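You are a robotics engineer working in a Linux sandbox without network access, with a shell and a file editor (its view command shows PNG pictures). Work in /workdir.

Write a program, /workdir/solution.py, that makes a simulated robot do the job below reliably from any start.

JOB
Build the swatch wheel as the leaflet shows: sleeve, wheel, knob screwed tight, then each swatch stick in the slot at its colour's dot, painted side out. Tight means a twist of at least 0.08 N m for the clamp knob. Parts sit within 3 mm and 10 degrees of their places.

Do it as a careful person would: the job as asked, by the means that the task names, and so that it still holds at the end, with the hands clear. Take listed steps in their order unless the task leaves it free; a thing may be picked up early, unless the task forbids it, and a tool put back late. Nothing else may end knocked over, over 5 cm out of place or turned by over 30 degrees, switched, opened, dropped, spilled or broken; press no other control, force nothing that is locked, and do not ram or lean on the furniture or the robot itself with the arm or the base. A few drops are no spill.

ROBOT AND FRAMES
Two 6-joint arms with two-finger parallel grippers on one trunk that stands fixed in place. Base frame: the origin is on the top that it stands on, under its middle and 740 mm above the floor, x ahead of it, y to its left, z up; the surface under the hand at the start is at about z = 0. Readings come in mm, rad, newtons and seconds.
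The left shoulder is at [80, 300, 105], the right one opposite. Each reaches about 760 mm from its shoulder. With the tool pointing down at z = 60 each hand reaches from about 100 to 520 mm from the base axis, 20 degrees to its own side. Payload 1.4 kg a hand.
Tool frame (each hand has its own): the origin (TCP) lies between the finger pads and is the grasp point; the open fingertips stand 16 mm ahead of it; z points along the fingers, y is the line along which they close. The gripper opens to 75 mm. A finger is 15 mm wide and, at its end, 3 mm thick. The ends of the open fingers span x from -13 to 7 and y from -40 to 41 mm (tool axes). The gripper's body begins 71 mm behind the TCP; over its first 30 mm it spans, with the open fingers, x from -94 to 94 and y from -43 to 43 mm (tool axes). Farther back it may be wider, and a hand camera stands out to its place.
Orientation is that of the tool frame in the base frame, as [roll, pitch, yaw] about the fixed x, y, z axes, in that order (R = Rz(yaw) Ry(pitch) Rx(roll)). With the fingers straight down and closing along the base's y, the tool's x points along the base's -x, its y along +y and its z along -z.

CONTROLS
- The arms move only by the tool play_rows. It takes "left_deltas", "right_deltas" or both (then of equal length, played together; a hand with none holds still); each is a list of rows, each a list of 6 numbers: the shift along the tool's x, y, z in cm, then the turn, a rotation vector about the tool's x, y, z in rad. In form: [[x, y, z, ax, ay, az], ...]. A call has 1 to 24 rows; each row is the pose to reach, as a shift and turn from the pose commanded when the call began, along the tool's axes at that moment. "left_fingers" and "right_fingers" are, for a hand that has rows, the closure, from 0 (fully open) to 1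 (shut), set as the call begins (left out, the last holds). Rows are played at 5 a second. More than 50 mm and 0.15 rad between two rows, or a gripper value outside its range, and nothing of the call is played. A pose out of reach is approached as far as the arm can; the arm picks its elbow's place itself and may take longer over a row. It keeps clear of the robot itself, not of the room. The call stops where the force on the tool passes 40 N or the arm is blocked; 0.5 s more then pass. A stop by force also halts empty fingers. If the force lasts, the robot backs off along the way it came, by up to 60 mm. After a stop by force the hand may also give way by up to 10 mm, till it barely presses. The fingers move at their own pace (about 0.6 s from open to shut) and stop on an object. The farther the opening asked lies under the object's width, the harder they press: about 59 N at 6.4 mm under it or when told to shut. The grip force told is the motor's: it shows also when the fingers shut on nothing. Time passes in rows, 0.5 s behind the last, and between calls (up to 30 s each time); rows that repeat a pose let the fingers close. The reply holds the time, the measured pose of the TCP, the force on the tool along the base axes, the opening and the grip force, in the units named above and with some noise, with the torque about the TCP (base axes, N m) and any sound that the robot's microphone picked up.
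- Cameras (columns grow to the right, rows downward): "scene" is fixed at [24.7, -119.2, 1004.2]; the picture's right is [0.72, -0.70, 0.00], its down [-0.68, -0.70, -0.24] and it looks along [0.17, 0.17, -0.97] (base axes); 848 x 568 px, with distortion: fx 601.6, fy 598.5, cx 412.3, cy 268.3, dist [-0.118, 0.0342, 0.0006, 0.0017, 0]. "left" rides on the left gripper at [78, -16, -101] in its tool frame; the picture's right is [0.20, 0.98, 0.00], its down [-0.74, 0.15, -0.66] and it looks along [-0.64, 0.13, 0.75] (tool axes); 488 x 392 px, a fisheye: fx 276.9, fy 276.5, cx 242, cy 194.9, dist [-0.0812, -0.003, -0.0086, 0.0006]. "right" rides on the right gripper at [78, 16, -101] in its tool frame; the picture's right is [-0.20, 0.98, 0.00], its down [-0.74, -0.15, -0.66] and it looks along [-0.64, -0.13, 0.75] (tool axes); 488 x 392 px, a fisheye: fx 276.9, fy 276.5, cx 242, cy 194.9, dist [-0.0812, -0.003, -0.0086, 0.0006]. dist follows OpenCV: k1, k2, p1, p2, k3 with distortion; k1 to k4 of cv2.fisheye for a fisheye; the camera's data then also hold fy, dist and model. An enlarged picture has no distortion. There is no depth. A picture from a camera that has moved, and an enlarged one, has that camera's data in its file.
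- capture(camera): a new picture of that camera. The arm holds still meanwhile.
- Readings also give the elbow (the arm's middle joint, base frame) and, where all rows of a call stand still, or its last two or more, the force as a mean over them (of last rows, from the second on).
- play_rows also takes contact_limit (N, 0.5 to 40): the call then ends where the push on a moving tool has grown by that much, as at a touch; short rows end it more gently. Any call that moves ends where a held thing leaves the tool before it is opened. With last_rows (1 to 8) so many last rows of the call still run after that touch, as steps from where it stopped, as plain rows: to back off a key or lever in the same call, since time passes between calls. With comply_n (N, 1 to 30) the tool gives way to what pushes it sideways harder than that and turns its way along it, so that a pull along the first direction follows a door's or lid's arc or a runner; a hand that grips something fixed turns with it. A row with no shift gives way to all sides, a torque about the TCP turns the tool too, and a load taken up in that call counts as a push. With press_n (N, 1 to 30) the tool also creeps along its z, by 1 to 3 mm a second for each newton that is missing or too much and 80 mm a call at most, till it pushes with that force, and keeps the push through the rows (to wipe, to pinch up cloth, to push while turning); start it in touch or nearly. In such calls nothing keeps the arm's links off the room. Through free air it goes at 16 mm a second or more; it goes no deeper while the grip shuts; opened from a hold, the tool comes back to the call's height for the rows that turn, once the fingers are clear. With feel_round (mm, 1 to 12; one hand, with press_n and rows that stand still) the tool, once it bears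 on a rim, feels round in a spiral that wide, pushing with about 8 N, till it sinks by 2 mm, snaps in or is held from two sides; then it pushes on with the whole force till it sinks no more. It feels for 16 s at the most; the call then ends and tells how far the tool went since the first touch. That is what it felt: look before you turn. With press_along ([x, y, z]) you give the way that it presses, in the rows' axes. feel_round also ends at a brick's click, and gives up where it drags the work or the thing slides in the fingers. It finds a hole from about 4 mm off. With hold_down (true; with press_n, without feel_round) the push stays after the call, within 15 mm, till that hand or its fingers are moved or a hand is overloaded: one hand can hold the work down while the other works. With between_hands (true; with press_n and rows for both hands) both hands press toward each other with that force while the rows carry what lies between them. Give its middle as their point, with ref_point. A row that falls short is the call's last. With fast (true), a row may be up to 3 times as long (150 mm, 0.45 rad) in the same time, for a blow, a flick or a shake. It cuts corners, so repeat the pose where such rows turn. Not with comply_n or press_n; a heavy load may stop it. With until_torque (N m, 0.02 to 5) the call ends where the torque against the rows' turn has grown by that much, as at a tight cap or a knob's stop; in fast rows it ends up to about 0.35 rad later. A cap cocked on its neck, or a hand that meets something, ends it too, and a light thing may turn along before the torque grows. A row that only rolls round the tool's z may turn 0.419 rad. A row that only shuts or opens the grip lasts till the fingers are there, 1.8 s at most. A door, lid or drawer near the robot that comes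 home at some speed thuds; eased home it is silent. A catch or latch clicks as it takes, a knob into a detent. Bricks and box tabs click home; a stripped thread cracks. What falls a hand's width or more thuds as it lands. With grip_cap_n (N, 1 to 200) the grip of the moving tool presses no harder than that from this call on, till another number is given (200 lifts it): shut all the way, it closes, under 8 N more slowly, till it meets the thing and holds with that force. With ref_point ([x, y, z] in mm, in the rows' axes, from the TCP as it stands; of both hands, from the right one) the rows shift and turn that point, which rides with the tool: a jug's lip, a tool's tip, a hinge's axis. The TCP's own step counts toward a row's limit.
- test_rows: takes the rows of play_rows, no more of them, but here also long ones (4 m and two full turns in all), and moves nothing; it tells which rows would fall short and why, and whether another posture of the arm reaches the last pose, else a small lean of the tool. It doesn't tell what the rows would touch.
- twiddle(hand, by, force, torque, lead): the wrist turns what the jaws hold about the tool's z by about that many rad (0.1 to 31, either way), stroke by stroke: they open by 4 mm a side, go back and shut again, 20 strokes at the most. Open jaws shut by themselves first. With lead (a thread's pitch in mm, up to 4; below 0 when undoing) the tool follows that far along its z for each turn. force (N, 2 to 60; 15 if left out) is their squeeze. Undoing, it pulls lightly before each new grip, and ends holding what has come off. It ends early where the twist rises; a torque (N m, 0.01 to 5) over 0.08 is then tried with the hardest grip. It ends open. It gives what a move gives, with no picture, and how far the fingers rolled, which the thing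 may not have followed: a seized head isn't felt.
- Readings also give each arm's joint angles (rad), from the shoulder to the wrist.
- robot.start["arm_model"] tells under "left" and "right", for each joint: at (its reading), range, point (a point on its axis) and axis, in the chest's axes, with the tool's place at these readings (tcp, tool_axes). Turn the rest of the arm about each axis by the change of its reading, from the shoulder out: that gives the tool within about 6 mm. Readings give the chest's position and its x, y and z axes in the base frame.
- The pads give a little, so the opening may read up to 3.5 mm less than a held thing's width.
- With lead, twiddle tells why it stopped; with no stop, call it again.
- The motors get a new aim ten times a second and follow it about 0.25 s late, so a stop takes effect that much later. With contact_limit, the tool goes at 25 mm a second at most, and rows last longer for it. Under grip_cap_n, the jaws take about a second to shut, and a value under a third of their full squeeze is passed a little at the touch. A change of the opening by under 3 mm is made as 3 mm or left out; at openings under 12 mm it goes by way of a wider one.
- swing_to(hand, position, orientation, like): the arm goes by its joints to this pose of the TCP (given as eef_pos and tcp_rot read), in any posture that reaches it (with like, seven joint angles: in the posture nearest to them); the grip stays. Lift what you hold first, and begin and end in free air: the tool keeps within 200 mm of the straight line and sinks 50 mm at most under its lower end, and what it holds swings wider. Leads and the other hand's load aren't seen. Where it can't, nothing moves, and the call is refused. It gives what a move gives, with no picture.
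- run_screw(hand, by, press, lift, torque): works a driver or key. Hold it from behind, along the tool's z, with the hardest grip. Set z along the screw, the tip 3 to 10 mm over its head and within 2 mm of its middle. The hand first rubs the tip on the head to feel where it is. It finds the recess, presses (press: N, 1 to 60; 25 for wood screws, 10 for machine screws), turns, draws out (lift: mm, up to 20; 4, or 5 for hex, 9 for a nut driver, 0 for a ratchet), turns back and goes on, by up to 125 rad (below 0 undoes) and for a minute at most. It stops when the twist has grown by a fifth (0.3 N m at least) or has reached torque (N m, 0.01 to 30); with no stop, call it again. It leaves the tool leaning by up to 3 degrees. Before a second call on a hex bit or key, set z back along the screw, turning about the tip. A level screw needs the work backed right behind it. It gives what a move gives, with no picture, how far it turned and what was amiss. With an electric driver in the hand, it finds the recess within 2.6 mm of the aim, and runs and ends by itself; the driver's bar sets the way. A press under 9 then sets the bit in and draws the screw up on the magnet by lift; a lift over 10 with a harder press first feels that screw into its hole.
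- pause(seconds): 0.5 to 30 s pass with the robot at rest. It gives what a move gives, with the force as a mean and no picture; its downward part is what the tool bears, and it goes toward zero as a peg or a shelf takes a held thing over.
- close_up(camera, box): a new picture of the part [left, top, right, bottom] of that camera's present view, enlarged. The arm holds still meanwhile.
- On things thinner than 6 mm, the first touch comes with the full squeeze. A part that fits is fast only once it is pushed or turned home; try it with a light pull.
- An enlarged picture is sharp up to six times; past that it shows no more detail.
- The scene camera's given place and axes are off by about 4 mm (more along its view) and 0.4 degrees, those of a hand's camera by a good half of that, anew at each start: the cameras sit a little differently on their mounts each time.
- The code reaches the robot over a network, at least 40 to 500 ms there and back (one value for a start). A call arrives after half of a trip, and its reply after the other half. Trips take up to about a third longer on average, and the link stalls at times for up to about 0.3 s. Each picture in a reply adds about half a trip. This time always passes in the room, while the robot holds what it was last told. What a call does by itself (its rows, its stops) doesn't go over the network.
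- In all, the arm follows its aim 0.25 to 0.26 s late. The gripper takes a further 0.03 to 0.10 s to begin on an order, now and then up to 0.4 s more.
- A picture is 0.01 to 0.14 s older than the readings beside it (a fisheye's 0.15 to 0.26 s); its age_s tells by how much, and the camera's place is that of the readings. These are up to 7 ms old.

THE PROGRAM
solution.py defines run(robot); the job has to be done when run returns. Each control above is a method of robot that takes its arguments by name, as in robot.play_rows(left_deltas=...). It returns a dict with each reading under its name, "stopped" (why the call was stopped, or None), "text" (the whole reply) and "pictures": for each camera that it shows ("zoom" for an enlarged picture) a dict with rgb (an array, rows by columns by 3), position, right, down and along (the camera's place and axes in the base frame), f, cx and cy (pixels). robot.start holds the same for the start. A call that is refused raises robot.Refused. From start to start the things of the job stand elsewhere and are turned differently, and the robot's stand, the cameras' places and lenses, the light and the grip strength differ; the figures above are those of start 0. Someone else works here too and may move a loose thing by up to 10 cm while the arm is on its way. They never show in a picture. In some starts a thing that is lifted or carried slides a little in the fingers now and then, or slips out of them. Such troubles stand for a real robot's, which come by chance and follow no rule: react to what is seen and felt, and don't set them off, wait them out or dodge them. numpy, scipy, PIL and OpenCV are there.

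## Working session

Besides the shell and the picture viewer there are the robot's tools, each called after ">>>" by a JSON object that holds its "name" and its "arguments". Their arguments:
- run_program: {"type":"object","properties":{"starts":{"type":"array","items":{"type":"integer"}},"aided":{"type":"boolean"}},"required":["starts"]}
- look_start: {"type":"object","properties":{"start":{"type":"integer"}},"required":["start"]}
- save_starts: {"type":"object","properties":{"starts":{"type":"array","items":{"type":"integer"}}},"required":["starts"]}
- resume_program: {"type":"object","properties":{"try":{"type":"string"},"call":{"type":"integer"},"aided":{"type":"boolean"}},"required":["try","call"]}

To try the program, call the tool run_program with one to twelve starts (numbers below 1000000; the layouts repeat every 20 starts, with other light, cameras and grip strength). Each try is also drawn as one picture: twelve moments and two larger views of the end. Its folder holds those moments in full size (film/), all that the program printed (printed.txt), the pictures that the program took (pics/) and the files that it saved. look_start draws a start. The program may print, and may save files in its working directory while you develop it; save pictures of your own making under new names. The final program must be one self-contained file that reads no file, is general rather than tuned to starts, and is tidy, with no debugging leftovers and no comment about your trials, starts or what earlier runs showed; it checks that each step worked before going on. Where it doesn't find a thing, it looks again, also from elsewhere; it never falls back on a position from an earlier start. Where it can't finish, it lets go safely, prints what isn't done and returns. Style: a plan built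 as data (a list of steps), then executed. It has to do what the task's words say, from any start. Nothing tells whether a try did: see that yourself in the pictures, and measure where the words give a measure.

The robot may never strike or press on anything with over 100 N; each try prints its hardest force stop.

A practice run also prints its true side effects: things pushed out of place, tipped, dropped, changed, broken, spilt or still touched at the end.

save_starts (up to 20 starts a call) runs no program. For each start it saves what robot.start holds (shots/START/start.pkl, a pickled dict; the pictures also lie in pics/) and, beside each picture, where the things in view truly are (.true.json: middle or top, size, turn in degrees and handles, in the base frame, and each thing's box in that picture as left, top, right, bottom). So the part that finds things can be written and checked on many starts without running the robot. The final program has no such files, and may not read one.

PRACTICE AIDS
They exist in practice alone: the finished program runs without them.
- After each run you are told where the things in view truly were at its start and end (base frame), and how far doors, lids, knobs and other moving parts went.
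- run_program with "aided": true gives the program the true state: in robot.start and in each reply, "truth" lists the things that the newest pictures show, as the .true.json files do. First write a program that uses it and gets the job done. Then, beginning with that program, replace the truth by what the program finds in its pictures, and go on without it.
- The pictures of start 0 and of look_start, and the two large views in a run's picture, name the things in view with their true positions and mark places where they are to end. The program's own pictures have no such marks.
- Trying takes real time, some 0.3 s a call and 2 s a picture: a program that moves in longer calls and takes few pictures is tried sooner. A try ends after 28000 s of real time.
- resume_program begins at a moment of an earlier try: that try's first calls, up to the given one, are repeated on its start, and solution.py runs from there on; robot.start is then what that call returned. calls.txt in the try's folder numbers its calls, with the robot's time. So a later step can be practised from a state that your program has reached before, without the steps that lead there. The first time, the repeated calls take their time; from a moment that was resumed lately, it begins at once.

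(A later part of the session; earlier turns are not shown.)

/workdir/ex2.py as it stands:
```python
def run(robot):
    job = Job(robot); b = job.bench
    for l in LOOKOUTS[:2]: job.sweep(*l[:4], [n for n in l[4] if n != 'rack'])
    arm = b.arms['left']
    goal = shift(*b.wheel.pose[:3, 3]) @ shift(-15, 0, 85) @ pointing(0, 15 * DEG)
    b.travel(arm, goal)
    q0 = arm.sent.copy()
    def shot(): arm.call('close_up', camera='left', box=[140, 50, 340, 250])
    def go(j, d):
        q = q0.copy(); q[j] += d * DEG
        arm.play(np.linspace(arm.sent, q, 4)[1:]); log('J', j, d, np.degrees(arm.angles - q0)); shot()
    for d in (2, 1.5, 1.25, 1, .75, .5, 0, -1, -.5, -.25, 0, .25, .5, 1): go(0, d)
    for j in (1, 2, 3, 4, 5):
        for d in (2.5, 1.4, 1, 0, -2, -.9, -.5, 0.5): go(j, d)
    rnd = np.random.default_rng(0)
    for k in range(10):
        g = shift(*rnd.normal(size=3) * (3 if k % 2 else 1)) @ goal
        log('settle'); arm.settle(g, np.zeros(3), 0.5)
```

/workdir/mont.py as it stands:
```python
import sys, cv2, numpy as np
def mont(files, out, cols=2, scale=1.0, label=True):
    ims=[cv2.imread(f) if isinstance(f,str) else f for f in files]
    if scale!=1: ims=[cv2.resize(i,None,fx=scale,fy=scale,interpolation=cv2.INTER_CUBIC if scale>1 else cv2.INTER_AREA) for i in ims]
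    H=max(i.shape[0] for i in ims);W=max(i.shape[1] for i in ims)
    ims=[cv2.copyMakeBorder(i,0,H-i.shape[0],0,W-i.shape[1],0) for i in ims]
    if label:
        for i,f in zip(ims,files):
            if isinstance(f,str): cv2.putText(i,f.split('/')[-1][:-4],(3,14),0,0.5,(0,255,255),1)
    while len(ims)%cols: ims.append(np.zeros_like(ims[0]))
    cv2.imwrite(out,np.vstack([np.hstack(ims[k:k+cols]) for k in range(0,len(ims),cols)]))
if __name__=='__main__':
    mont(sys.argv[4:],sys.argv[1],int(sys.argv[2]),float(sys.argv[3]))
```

```bash
cd /workdir && d=runs/012_start5; grep -v "finger\|PIC" $d/log.txt | cut -c1-420 | sed -n '191,$p' | grep -v "play_ 3 \|ok rack\|ok foot\|ok wheel" | head -190
```

```text
100 r play_ 4 [328.5 -217.3 27.6 179.9 0.1 -74.9] w 55.8 F [-1.1 0.0 0.9] 
101    ok knob n42 s0.92 x10 [-0.3 1.7 0.1 -0.1 -0.5 0.4]
105 r play_ 5 [329.8 -216.7 27.4 -179.6 -0.1 -74.9] w 27.9 F [0.1 -0.5 0.2] 
106 r play_ 7 [329.8 -216.4 60.0 -179.8 -0.1 -74.8] w 27.9 F [-0.7 -0.6 -2.1] 
107    ok knob n35 s0.95 x1 [-0.0 -0.4 -0.7 -0.4 -0.9 -0.1]
107 PLAN seat board [312.1 -91.6 8.1 -0.0 0.0 0.4] q [32.0 18.0 93.0 71.0 -0.0 77.0] 0.3s
108 r play_ 24 [315.4 -96.8 90.0 178.4 0.8 138.3] w 27.9 F [1.2 -0.8 0.8] 
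109 r play_ 2 [316.4 -93.0 52.8 178.5 0.7 135.7] w 27.9 F [1.0 -0.7 0.8] 
110    ok knob n35 s0.96 x0 [0.0 0.0 -0.1 0.4 -0.2 0.2]
110 offset [-1.9 1.8 25.6 0.5 1.0 0.3]
111 r play_ 5 [313.1 -91.5 33.4 179.0 0.1 135.8] w 27.9 F [0.4 -0.1 1.2] 
117    ok knob n27 s0.79 x1 [-0.1 0.4 -0.3 1.0 0.8 0.0]
117 offset [0.6 0.5 1.0 1.2 0.4 0.7]
119 offset [-0.1 -0.1 3.0 -0.0 0.5 0.2]
121 r play_ 2 [314.1 -91.4 27.3 179.1 -0.8 135.5] w 27.9 F [3.0 0.8 2.1] 
121 down -1.5 [-1.9 -0.2 -0.8 -0.0 0.5 -0.0]
122    ok knob n25 s0.89 x0 [-0.0 -0.1 0.2 0.9 0.5 0.1]
122 seated [-2.1 -0.1 -0.5 0.8 0.9 -0.0]
123 r play_ 5 [314.4 -91.3 27.6 179.0 -0.8 135.5] w 56.1 F [1.1 -0.3 0.4] 
124 r play_ 8 [313.9 -92.6 62.8 179.2 -0.9 135.3] w 56.1 F [-0.7 -0.7 -1.2] 
125    ok knob n42 s0.79 x1 [-1.5 -0.1 -1.2 0.6 -0.4 -1.6]
125 released [-1.5 -0.5 -0.3 0.4 -0.3 -0.0]
125 PLAN grip knob left open 56 q [-61.0 54.0 33.0 90.0 2.0 41.0] tilt 0 0.0s
126 r play_ 10 [276.6 -295.6 231.9 179.8 24.5 -179.9] w 56.1 F [0.6 1.1 -0.7] 
127 l play_ 19 [318.6 -96.3 58.5 179.2 1.6 76.4] w 55.8 F [2.4 -3.1 1.2] 
128    ok knob n32 s0.87 x2 [0.7 -2.3 -0.7 0.1 0.1 -1.7]
129 l play_ 5 [311.8 -87.7 44.9 179.5 1.0 75.6] w 55.8 F [0.8 -0.5 0.2] 
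130    FAIL wheel n41 s0.22 x7 [-0.1 -0.8 1.9 -0.1 -0.0 -0.0]
130    FAIL wheel n41 s0.22 x1 [-0.1 -0.7 2.2 0.0 0.1 0.0]
130    ok knob n13 s0.88 x1 [1.0 2.8 0.4 0.2 0.1 0.0]
131 l play_ 4 [312.0 -90.4 31.1 179.5 0.8 75.5] w 55.8 F [0.0 1.7 0.8] 
132    FAIL knob n9 s0.00 x0 [0.0 0.0 0.0 0.0 0.0 0.0]
133 l play_ 2 [312.2 -90.5 27.4 179.8 0.5 75.2] w 55.8 F [0.4 -0.4 0.4] 
135 l play_ 5 [312.1 -89.4 28.2 179.8 0.2 75.5] w 27.6 F [-0.5 0.7 0.2] 
136 l play_ 7 [311.7 -89.6 61.9 179.7 0.3 75.5] w 27.6 F [-2.0 5.0 -1.1] 
137    ok knob n37 s0.94 x1 [-0.1 0.3 0.9 0.1 -0.1 -0.1]
137 PLAN seat foot [297.2 28.6 114.6 -0.1 0.1 0.5] q [-42.0 15.0 72.0 91.0 2.0 -105.0] 0.0s
138 l play_ 24 [283.5 9.8 203.2 -173.2 2.0 -152.4] w 27.6 F [0.5 -1.9 0.8] 
139 l play_ 6 [298.7 27.2 156.0 180.0 -0.2 -120.3] w 27.6 F [2.2 -2.0 1.0] 
140 r play_ 18 [419.6 -41.0 170.2 -179.9 57.3 -75.6] w 75.0 F [-4.2 -1.2 -2.7] 
141    ok knob n38 s0.71 x1 [-0.4 -0.4 0.7 -0.8 -0.0 0.0]
142    ok knob n34 s0.63 x7 [-1.5 3.1 -1.1 0.0 -1.4 0.1]
142 offset [0.3 -2.2 21.2 0.1 -0.4 -0.8]
143 l play_ 4 [298.1 28.1 139.2 179.2 -0.3 -119.4] w 27.6 F [2.0 -2.3 0.5] 
149    ok knob n38 s0.75 x0 [-0.1 -0.2 0.4 -0.1 0.2 -0.0]
150    ok knob n33 s0.64 x4 [-0.9 1.2 0.2 -1.3 -0.3 0.1]
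150 offset [1.0 -1.0 6.3 -0.2 0.3 -0.6]
153 offset [0.1 -0.1 5.4 -0.0 0.6 -0.6]
155 l play_ 2 [296.6 28.3 131.1 178.8 0.3 -119.5] w 27.6 F [0.7 0.2 -0.8] 
155 down -1.5 [-1.0 0.4 -2.4 0.3 0.1 -0.1]
156    ok knob n37 s0.75 x0 [0.0 0.0 0.2 0.1 -0.2 0.0]
157    ok knob n33 s0.71 x1 [-0.1 -0.8 0.5 -0.7 0.5 0.1]
157 seated [-0.5 -0.0 -2.4 0.1 0.4 -0.0]
158 l twidd 0 [296.9 28.4 130.7 178.6 0.4 -119.4] w 27.9 F [-2.1 1.7 -1.7] the wrist has no room to roll stopped: the wrist has no room to roll
158 clock: 230.9 | left_eef_pos: [293.7, 21.0, 133.5] | left_tcp_rot: [-3.128, -0.032, -2.047] | left_contact_force: [-2.1, 1.7, -1.7] | left_mean force: [-1.54, 1.75, -0.76] | left_torque: [-0.08, 0.01, -0.01] | left_width: 27.9 | left_grasp_force: 23.5 | left_joint angles: [0.744, 0.276, 0.0, 1.484, 1.36, 1.543, 1.84] | left_elbow: [128.0, 238.0, 359.0] | right_eef_pos: [418.8, -39.2, 169.7] | right_tcp_rot: [3.112
159 l play_ 5 [296.7 28.5 130.8 178.6 0.4 -119.3] w 55.8 F [-0.2 0.2 -1.0] 
160 l play_ 8 [297.9 27.6 165.7 178.6 0.4 -119.3] w 55.8 F [-2.4 1.7 -0.8] 
161    ok knob n42 s0.76 x19 [0.7 0.8 6.6 -1.3 -2.8 0.1]
162    ok knob n48 s0.81 x35 [0.3 -7.1 5.0 -3.9 -1.7 0.1]
162 released [0.3 0.3 6.6 -4.4 -3.5 -0.1]
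162 ===== pink
162 PLAN grip pink left open 22 q [7.0 -26.0 121.0 80.0 -15.0 -85.0] tilt 16 0.0s
163 r play_ 18 [279.0 -295.8 239.4 179.4 26.3 -179.1] w 75.0 F [2.2 0.7 1.3] 
164 l swing 0 [298.6 27.0 165.3 178.8 0.5 -119.3] w 55.8 F [0.3 -1.0 0.3] 
165 l play_ 12 [227.3 316.4 108.1 -179.6 15.4 -89.4] w 21.7 F [0.8 0.1 2.0] 
166    ok pink n104 s0.58 x5 [0.7 0.3 -0.1 -2.0 -2.4 2.1]
167 l play_ 4 [226.5 316.4 85.8 177.7 17.7 -88.2] w 21.7 F [0.3 0.7 1.0] 
168    ok pink n104 s0.60 x6 [0.5 0.5 0.9 1.1 -0.5 0.0]
170    ok pink n104 s0.75 x4 [-0.5 -0.3 -0.4 0.3 0.1 -0.8]
174 l play_ 5 [227.1 318.1 72.8 177.3 17.0 -88.6] w 2.2 F [-0.9 -0.2 0.5] 
175 l play_ 9 [228.1 318.6 117.4 177.7 17.1 -88.4] w 2.2 F [-0.9 -0.2 -1.3] 
176    ok pink n93 s0.62 x5 [1.0 -3.1 -1.1 -2.6 -0.5 1.9]
176 PLAN seat wheel [350.3 60.3 74.0 -0.2 -0.1 30.7] q [-40.0 19.0 65.0 82.0 7.0 18.0] 0.0s
177 l play_ 24 [395.3 57.9 234.9 178.5 21.4 131.1] w 2.2 F [-1.9 1.9 -2.9] 
179 r play_ 15 [346.0 -83.7 214.7 179.8 41.5 -91.1] w 75.0 F [-2.9 -1.5 -2.5] 
180    ok pink n88 s0.90 x4 [-0.4 -0.9 -0.4 -0.6 0.9 0.7]
181    ok pink n82 s0.88 x8 [-0.1 1.7 0.2 2.7 0.3 -0.4]
181 offset [4.1 2.4 29.8 2.7 0.4 1.6]
185    ok pink n85 s0.90 x2 [-0.1 -0.0 -0.0 -0.3 0.6 0.0]
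186    ok pink n81 s0.85 x1 [0.0 0.4 0.1 0.4 0.1 -0.0]
186 offset [-0.2 0.5 15.9 0.1 0.5 0.2]
191 offset [0.2 -0.5 14.9 -0.2 0.4 0.2]
193 down 4.0 [-0.1 -1.2 5.1 -0.1 0.2 -0.0]
194 down -1.5 [-0.2 -1.0 1.0 -0.2 0.1 -0.0]
195    ok pink n62 s0.83 x3 [-0.1 -1.0 0.0 -1.2 0.7 0.1]
196    ok pink n56 s0.83 x2 [0.0 0.9 -1.0 1.1 0.2 0.1]
196 seated [-0.1 -1.2 0.4 -0.4 0.3 0.3]
197 l play_ 5 [349.1 61.9 140.0 179.3 15.8 118.6] w 22.3 F [0.1 -1.1 -1.3] 
198 l play_ 8 [349.7 61.4 181.8 179.3 16.3 118.5] w 22.3 F [-2.8 2.2 -1.7] 
199    ok pink n103 s0.93 x4 [0.2 -0.2 0.6 0.6 -4.0 -1.8]
200    ok pink n106 s0.90 x1 [-0.1 -0.8 0.5 -0.8 -0.0 0.1]
200 released [0.2 -0.8 0.6 -0.2 -3.9 -1.7]
200 ===== purple
200 PLAN grip purple right open 22 q [21.0 -16.0 116.0 91.0 22.0 112.0] tilt 24 0.0s
201 l play_ 11 [277.3 298.0 236.4 -179.6 25.8 179.0] w 22.3 F [0.7 -0.2 2.7] 
202 r play_ 24 [239.2 -216.6 124.7 -176.2 10.6 121.4] w 21.7 F [1.0 1.3 0.9] 
203 r play_ 5 [233.8 -259.3 107.9 179.4 23.1 91.3] w 21.7 F [1.4 -0.1 -0.1] 
204    ok purple n104 s0.63 x2 [-0.5 0.3 -0.3 -0.2 -1.5 0.4]
205 r play_ 4 [232.7 -263.5 90.3 -178.2 23.8 92.0] w 21.7 F [0.1 0.2 0.6] 
206    ok purple n104 s0.69 x3 [0.1 0.3 -0.7 -0.4 -0.5 1.1]
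207 r play_ 4 [232.9 -264.6 73.5 -178.1 23.4 92.3] w 21.7 F [0.0 0.6 0.0] 
208    ok purple n105 s0.68 x1 [-0.0 0.3 -0.5 -0.3 -0.2 0.3]
212 r play_ 5 [232.9 -264.3 72.9 -178.0 23.4 92.6] w 2.2 F [-0.2 -0.3 0.3] 
213 r play_ 9 [232.6 -266.2 116.8 -177.8 23.4 92.6] w 2.2 F [0.6 1.5 -0.5] 
214    ok purple n94 s0.67 x2 [0.6 1.8 -1.1 1.9 -0.7 1.3]
214 PLAN seat wheel [359.0 29.3 74.1 -0.1 -0.1 0.7] q [45.0 34.0 42.0 89.0 -16.0 -41.0] 0.0s
215 r play_ 24 [344.3 -42.5 242.4 176.7 23.2 -128.5] w 2.2 F [-0.6 -0.2 0.4] 
216 r play_ 9 [360.6 28.6 165.1 179.2 21.6 -91.8] w 2.2 F [3.3 3.2 1.8] 
217 l play_ 8 [258.4 127.1 212.0 -180.0 41.6 136.2] w 75.0 F [0.7 -0.9 3.3] 
218    ok purple n92 s0.92 x1 [-0.2 -0.8 0.9 -1.1 0.3 -0.3]
219    ok purple n87 s0.82 x4 [-0.5 -1.4 0.8 0.0 0.1 -0.0]
219 offset [1.5 -0.4 27.6 -1.5 0.4 -0.9]
224    ok purple n93 s0.93 x0 [0.1 0.0 0.0 0.0 0.1 -0.3]
225    ok purple n87 s0.76 x2 [-0.0 -0.5 0.1 0.1 -0.1 -0.1]
225 offset [1.1 1.1 16.4 -0.3 -0.7 -1.0]
229 offset [-0.1 -0.2 14.6 -0.5 -0.5 -0.3]
231 down 4.0 [0.4 2.4 10.0 0.4 -0.6 0.3]
232    ok purple n92 s0.87 x1 [0.2 0.2 0.1 0.1 -0.2 0.2]
233    FAIL wheel n312 s0.91 x70 [-0.1 0.2 0.6 -0.3 1.5 0.3]
233    ok purple n84 s0.78 x1 [0.2 -0.8 -0.0 -0.3 -0.1 -0.1]
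233 seated [0.1 3.7 13.1 1.0 -2.2 0.3]
234 r play_ 2 [358.8 29.9 156.5 179.3 23.6 -90.1] w 2.2 F [-3.6 -2.7 -3.4] 
235    ok purple n92 s0.92 x1 [-0.2 -0.1 0.4 -0.1 0.1 -0.1]
236    ok purple n85 s0.72 x10 [-0.5 -0.7 -0.0 0.5 -0.2 -0.0]
236 offset [0.2 0.6 19.4 0.2 0.4 0.3]
242    ok purple n92 s0.91 x0 [0.1 0.1 -0.1 0.0 -0.0 0.0]
243    ok purple n87 s0.88 x2 [-0.2 -0.2 -0.3 0.3 -0.2 -0.1]
243 offset [-0.7 0.4 14.9 -0.3 0.8 0.8]
248 offset [0.4 -0.3 14.7 0.0 0.2 -0.1]
250 r play_ 4 [358.6 31.0 148.2 -179.8 24.3 -90.1] w 2.2 F [3.5 1.4 4.8] 
250 down 4.0 [-0.2 2.1 10.9 0.8 -0.4 0.2]
251    ok purple n92 s0.91 x0 [0.1 0.2 -0.1 0.2 0.0 -0.2]
252    ok purple n87 s0.82 x1 [-0.3 0.2 -0.3 -0.3 0.2 -0.1]
252 seated [0.9 3.3 12.6 1.1 -1.7 -0.5]
253 r play_ 2 [358.5 30.9 158.4 179.6 23.7 -89.8] w 2.2 F [-5.0 -3.2 -4.0] 
254    ok purple n92 s0.90 x0 [-0.1 -0.1 0.2 -0.1 0.1 0.1]
255    ok purple n86 s0.83 x5 [-0.0 0.9 0.3 0.2 -0.0 -0.1]
255 offset [-1.0 2.6 22.2 0.6 0.2 0.4]
256 r play_ 2 [359.3 30.5 151.4 179.3 23.3 -90.3] w 2.2 F [2.6 2.5 1.8] 
259    ok purple n93 s0.94 x1 [0.0 0.1 -0.0 0.1 0.2 -0.3]
260    ok purple n87 s0.84 x4 [-0.1 -0.6 0.3 0.2 -0.2 -0.1]
260 offset [1.2 0.3 16.9 -0.1 0.0 -0.4]
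265 offset [-1.5 -1.8 11.3 -0.6 0.7 0.2]
267 r play_ 2 [358.7 29.6 142.1 179.8 23.1 -90.0] w 2.2 F [2.3 1.9 2.5] 
267 down 4.0 [-0.7 -0.2 4.7 -0.2 0.0 0.1]
268 down -1.5 [0.0 0.6 0.4 -0.0 -0.1 0.1]
269    ok purple n70 s0.85 x0 [0.1 -0.3 -0.0 -0.3 -0.0 -0.0]
270    ok purple n58 s0.86 x1 [-0.2 0.6 0.8 0.1 0.1 -0.1]
270 seated [0.1 0.9 1.8 -0.0 -0.9 -0.4]
271 r play_ 5 [358.3 30.3 139.0 -179.4 23.3 -90.1] w 22.3 F [-0.8 -1.5 -1.4] 
272 r play_ 8 [358.8 30.9 179.8 -179.4 23.8 -89.9] w 22.3 F [-5.0 -4.0 -3.2] 
273    ok purple n102 s0.90 x1 [-0.2 0.4 0.0 -1.8 1.4 0.1]
274    ok purple n104 s0.84 x4 [-0.6 0.8 1.8 1.4 -0.3 -1.2]
274 released [-0.0 0.5 1.3 -0.4 1.0 -1.0]
274 clock 375.2 real 770 cpu 38
274 left errors [0.0 0.2 -0.1 2.3 -1.5 2.1] mount [1.0 -2.0 -0.1 0.1 0.3 0.0] base [9.2 -5.0 -0.2 -0.4 -0.4 0.0]
274 right errors [0.3 0.3 -1.0 -1.2 -0.3 0.4] mount [2.2 0.6 -1.5 0.1 -0.2 -0.0] base [-0.4 -5.4 -2.9 -0.1 -0.9 0.4]
274 board [331.3 29.2 8.1 -0.0 0.0 0.6]
274 foot [297.2 28.8 7.8 -0.1 0.1 0.6]
274 rack [225.5 235.0 8.3 0.1 -0.0 -179.3]
274 rack [230.3 -178.9 9.1 0.1 -0.0 -179.5]
274 sleeve [297.3 29.2 21.9 -0.2 -0.3 -14.4]
274 wheel [297.4 28.6 72.1 -0.2 -0.0 0.6]
274 knob [297.5 29.0 109.6 -4.4 -3.4 15.6]
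274 red [226.6 150.0 8.5 0.1 -0.0 -179.3]
274 orange [230.1 -161.9 9.1 0.1 -0.0 -179.5]
274 yellow [224.9 286.0 8.3 0.1 -0.0 -179.3]
274 green [230.7 -229.9 9.2 0.1 -0.0 -179.5]
274 teal [225.7 218.0 8.4 0.1 -0.0 -179.3]
274 blue [229.5 -93.9 9.0 0.1 -0.0 -179.5]
274 purple [359.4 29.8 75.4 -0.6 1.0 -0.4]
274 pink [351.4 59.7 74.7 -0.2 -3.9 29.0]
274 brown [230.4 -195.9 9.1 0.1 -0.0 -179.5]
274 black [225.3 252.0 8.3 0.1 -0.0 -179.3]
274 white [229.8 -127.9 9.0 0.1 -0.0 -179.5]
274 grey [226.1 184.0 8.4 0.1 -0.0 -179.3]
```

View /workdir/runs/012_start5/film.png

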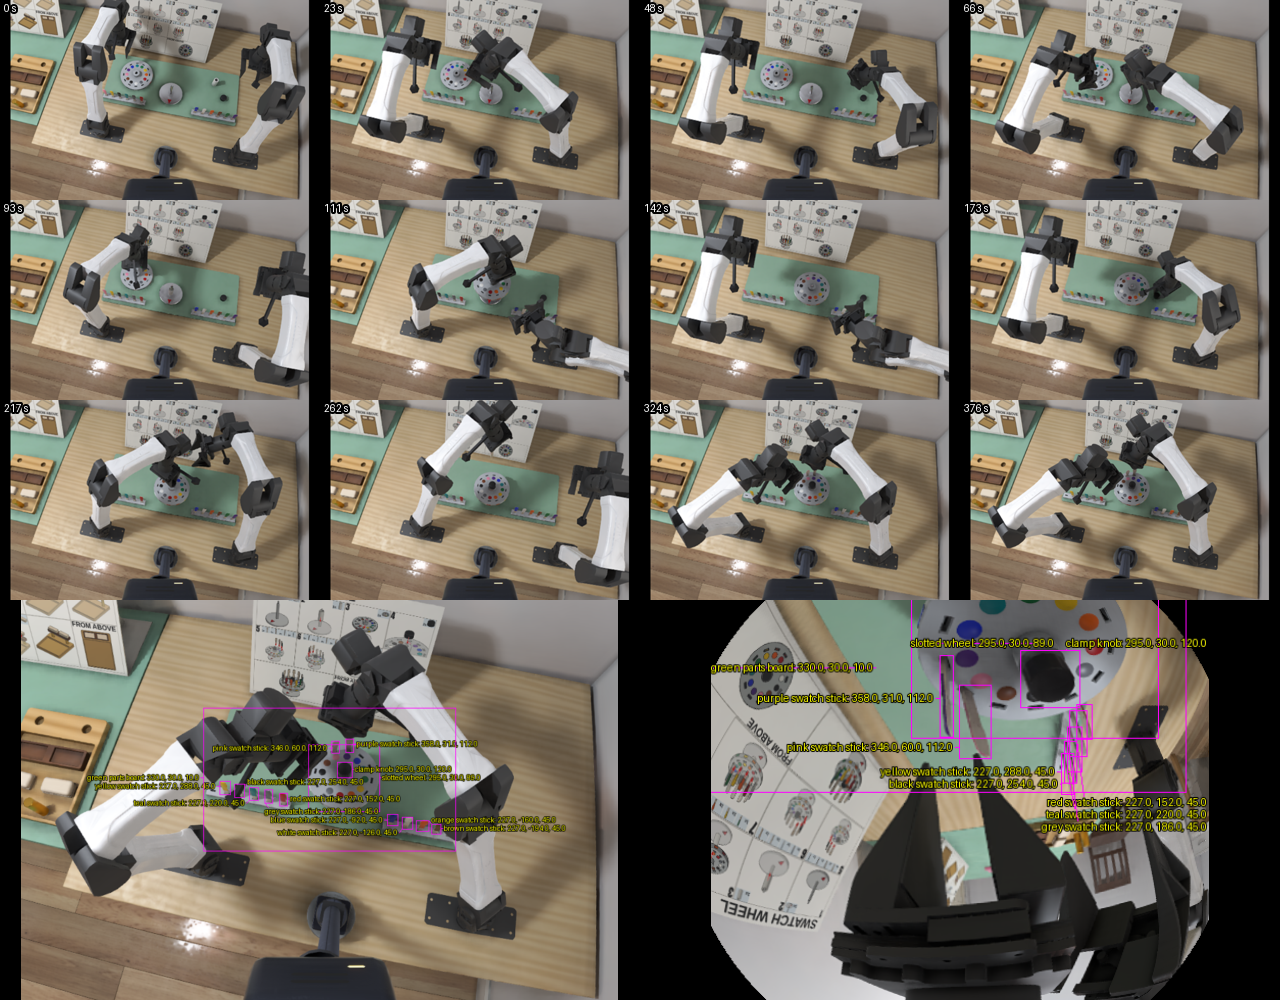

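```bash
cd /workdir && d=runs/012_start5; grep -E "^(22[5-9]|23[01]|24[4-9]|250|26[0-8]) " $d/log.txt | grep -v " ok " | cut -c1-120; grep -n twiddle $d/calls.txt; sed -n 1,4p $d/calls.txt | cut -c1-250; tail -22 runs/010_start5/log.txt | head -2 | cut -c1-40;  tail -22 runs/010_start12/log.txt | head -2 | cut -c1-40; ls -ld --time-style=full-iso runs/010*/film.png runs/010*/solution.py ex2.py; cd $d;  python3 ../../mont.py ../../tmp/m.png 3 0.6 v224.jpg v225.jpg v233.jpg v157.jpg v176.jpg v170.jpg
```

```text
225 l PIC [109, 0, 291, 182]
225 offset [1.1 1.1 16.4 -0.3 -0.7 -1.0]
226 r play_ 3 [359.0 30.6 152.6 -179.7 22.8 -91.1] w 2.2 F [2.0 2.3 1.5] 
227 r play_ 3 [358.8 30.7 152.8 -179.8 22.9 -91.4] w 2.2 F [1.9 0.6 0.7] 
228 r play_ 3 [358.7 30.2 152.4 -179.6 22.8 -90.3] w 2.2 F [-0.1 0.3 0.0] 
229 r play_ 3 [358.6 30.2 152.1 -179.7 22.7 -90.4] w 2.2 F [1.0 0.2 0.3] 
229 offset [-0.1 -0.2 14.6 -0.5 -0.5 -0.3]
230 r play_ 3 [358.9 30.4 149.9 -179.9 22.5 -90.0] w 2.2 F [-0.7 -1.4 -0.3] 
231 r play_ 3 [358.9 31.7 147.5 -179.5 23.7 -89.6] w 2.2 F [2.5 1.4 5.1] 
231 down 4.0 [0.4 2.4 10.0 0.4 -0.6 0.3]
244 r play_ 3 [359.4 30.4 152.7 178.9 23.2 -89.9] w 2.2 F [-0.2 -0.7 -2.4] 
245 r play_ 3 [359.7 30.5 152.9 179.0 23.2 -89.7] w 2.2 F [0.1 0.4 -1.0] 
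246 r play_ 3 [359.7 30.4 152.5 179.0 23.1 -89.7] w 2.2 F [2.0 0.9 0.2] 
247 r play_ 3 [359.8 30.1 153.1 179.1 23.1 -89.2] w 2.2 F [0.1 0.3 0.3] 
248 r play_ 3 [359.9 29.5 152.0 179.5 23.5 -90.7] w 2.2 F [3.6 2.6 3.1] 
248 offset [0.4 -0.3 14.7 0.0 0.2 -0.1]
249 r play_ 3 [360.0 29.9 151.3 179.4 23.5 -90.5] w 2.2 F [-0.1 -0.9 1.0] 
250 r play_ 4 [358.6 31.0 148.2 -179.8 24.3 -90.1] w 2.2 F [3.5 1.4 4.8] 
250 down 4.0 [-0.2 2.1 10.9 0.8 -0.4 0.2]
260 l PIC [109, 0, 293, 183]
260 offset [1.2 0.3 16.9 -0.1 0.0 -0.4]
261 r play_ 3 [359.6 29.2 150.9 179.4 22.9 -89.9] w 2.2 F [2.4 1.1 0.9] 
262 r play_ 3 [360.6 31.1 156.1 179.8 23.6 -90.6] w 2.2 F [1.5 1.0 0.1] 
263 r play_ 3 [358.8 28.4 149.9 179.2 22.7 -90.0] w 2.2 F [0.1 0.2 -1.7] 
264 r play_ 3 [360.9 31.2 157.5 180.0 23.7 -90.1] w 2.2 F [1.9 0.6 0.7] 
265 r play_ 3 [358.6 28.5 148.7 179.0 22.7 -90.2] w 2.2 F [-2.4 -0.7 -0.8] 
265 offset [-1.5 -1.8 11.3 -0.6 0.7 0.2]
266 r play_ 3 [359.2 29.3 146.2 179.3 23.2 -90.3] w 2.2 F [3.1 2.0 0.9] 
267 r play_ 2 [358.7 29.6 142.1 179.8 23.1 -90.0] w 2.2 F [2.3 1.9 2.5] 
267 down 4.0 [-0.7 -0.2 4.7 -0.2 0.0 0.1]
268 r play_ 3 [359.3 30.2 137.8 179.9 23.2 -90.0] w 2.2 F [1.7 2.4 1.8] 
268 down -1.5 [0.0 0.6 0.4 -0.0 -0.1 0.1]
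158:158 230.9 s twiddle
1 1.1 s swing_to
2 3.8 s play_rows
3 4.6 s swing_to
4 7.5 s play_rows
[145   128s  201r]       miss [ 0.92 -0.
[145   128s  201r] left errors [ 0.01  0
[141   119s  195r]       miss [ 0.05  0.
[141   119s  195r] left errors [-0.31  0
-rw-r--r-- 1 agent agent     883 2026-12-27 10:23:36.498040546 +0000 ex2.py
-rw-r--r-- 1 agent agent 1522104 1970-01-01 00:00:00.000000000 +0000 runs/010_start12/film.png
-rw-r--r-- 1 agent agent   53774 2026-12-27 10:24:11.939021846 +0000 runs/010_start12/solution.py
-rw-r--r-- 1 agent agent 1460943 1970-01-01 00:00:00.000000000 +0000 runs/010_start5/film.png
-rw-r--r-- 1 agent agent   53774 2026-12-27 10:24:09.912883570 +0000 runs/010_start5/solution.py
```

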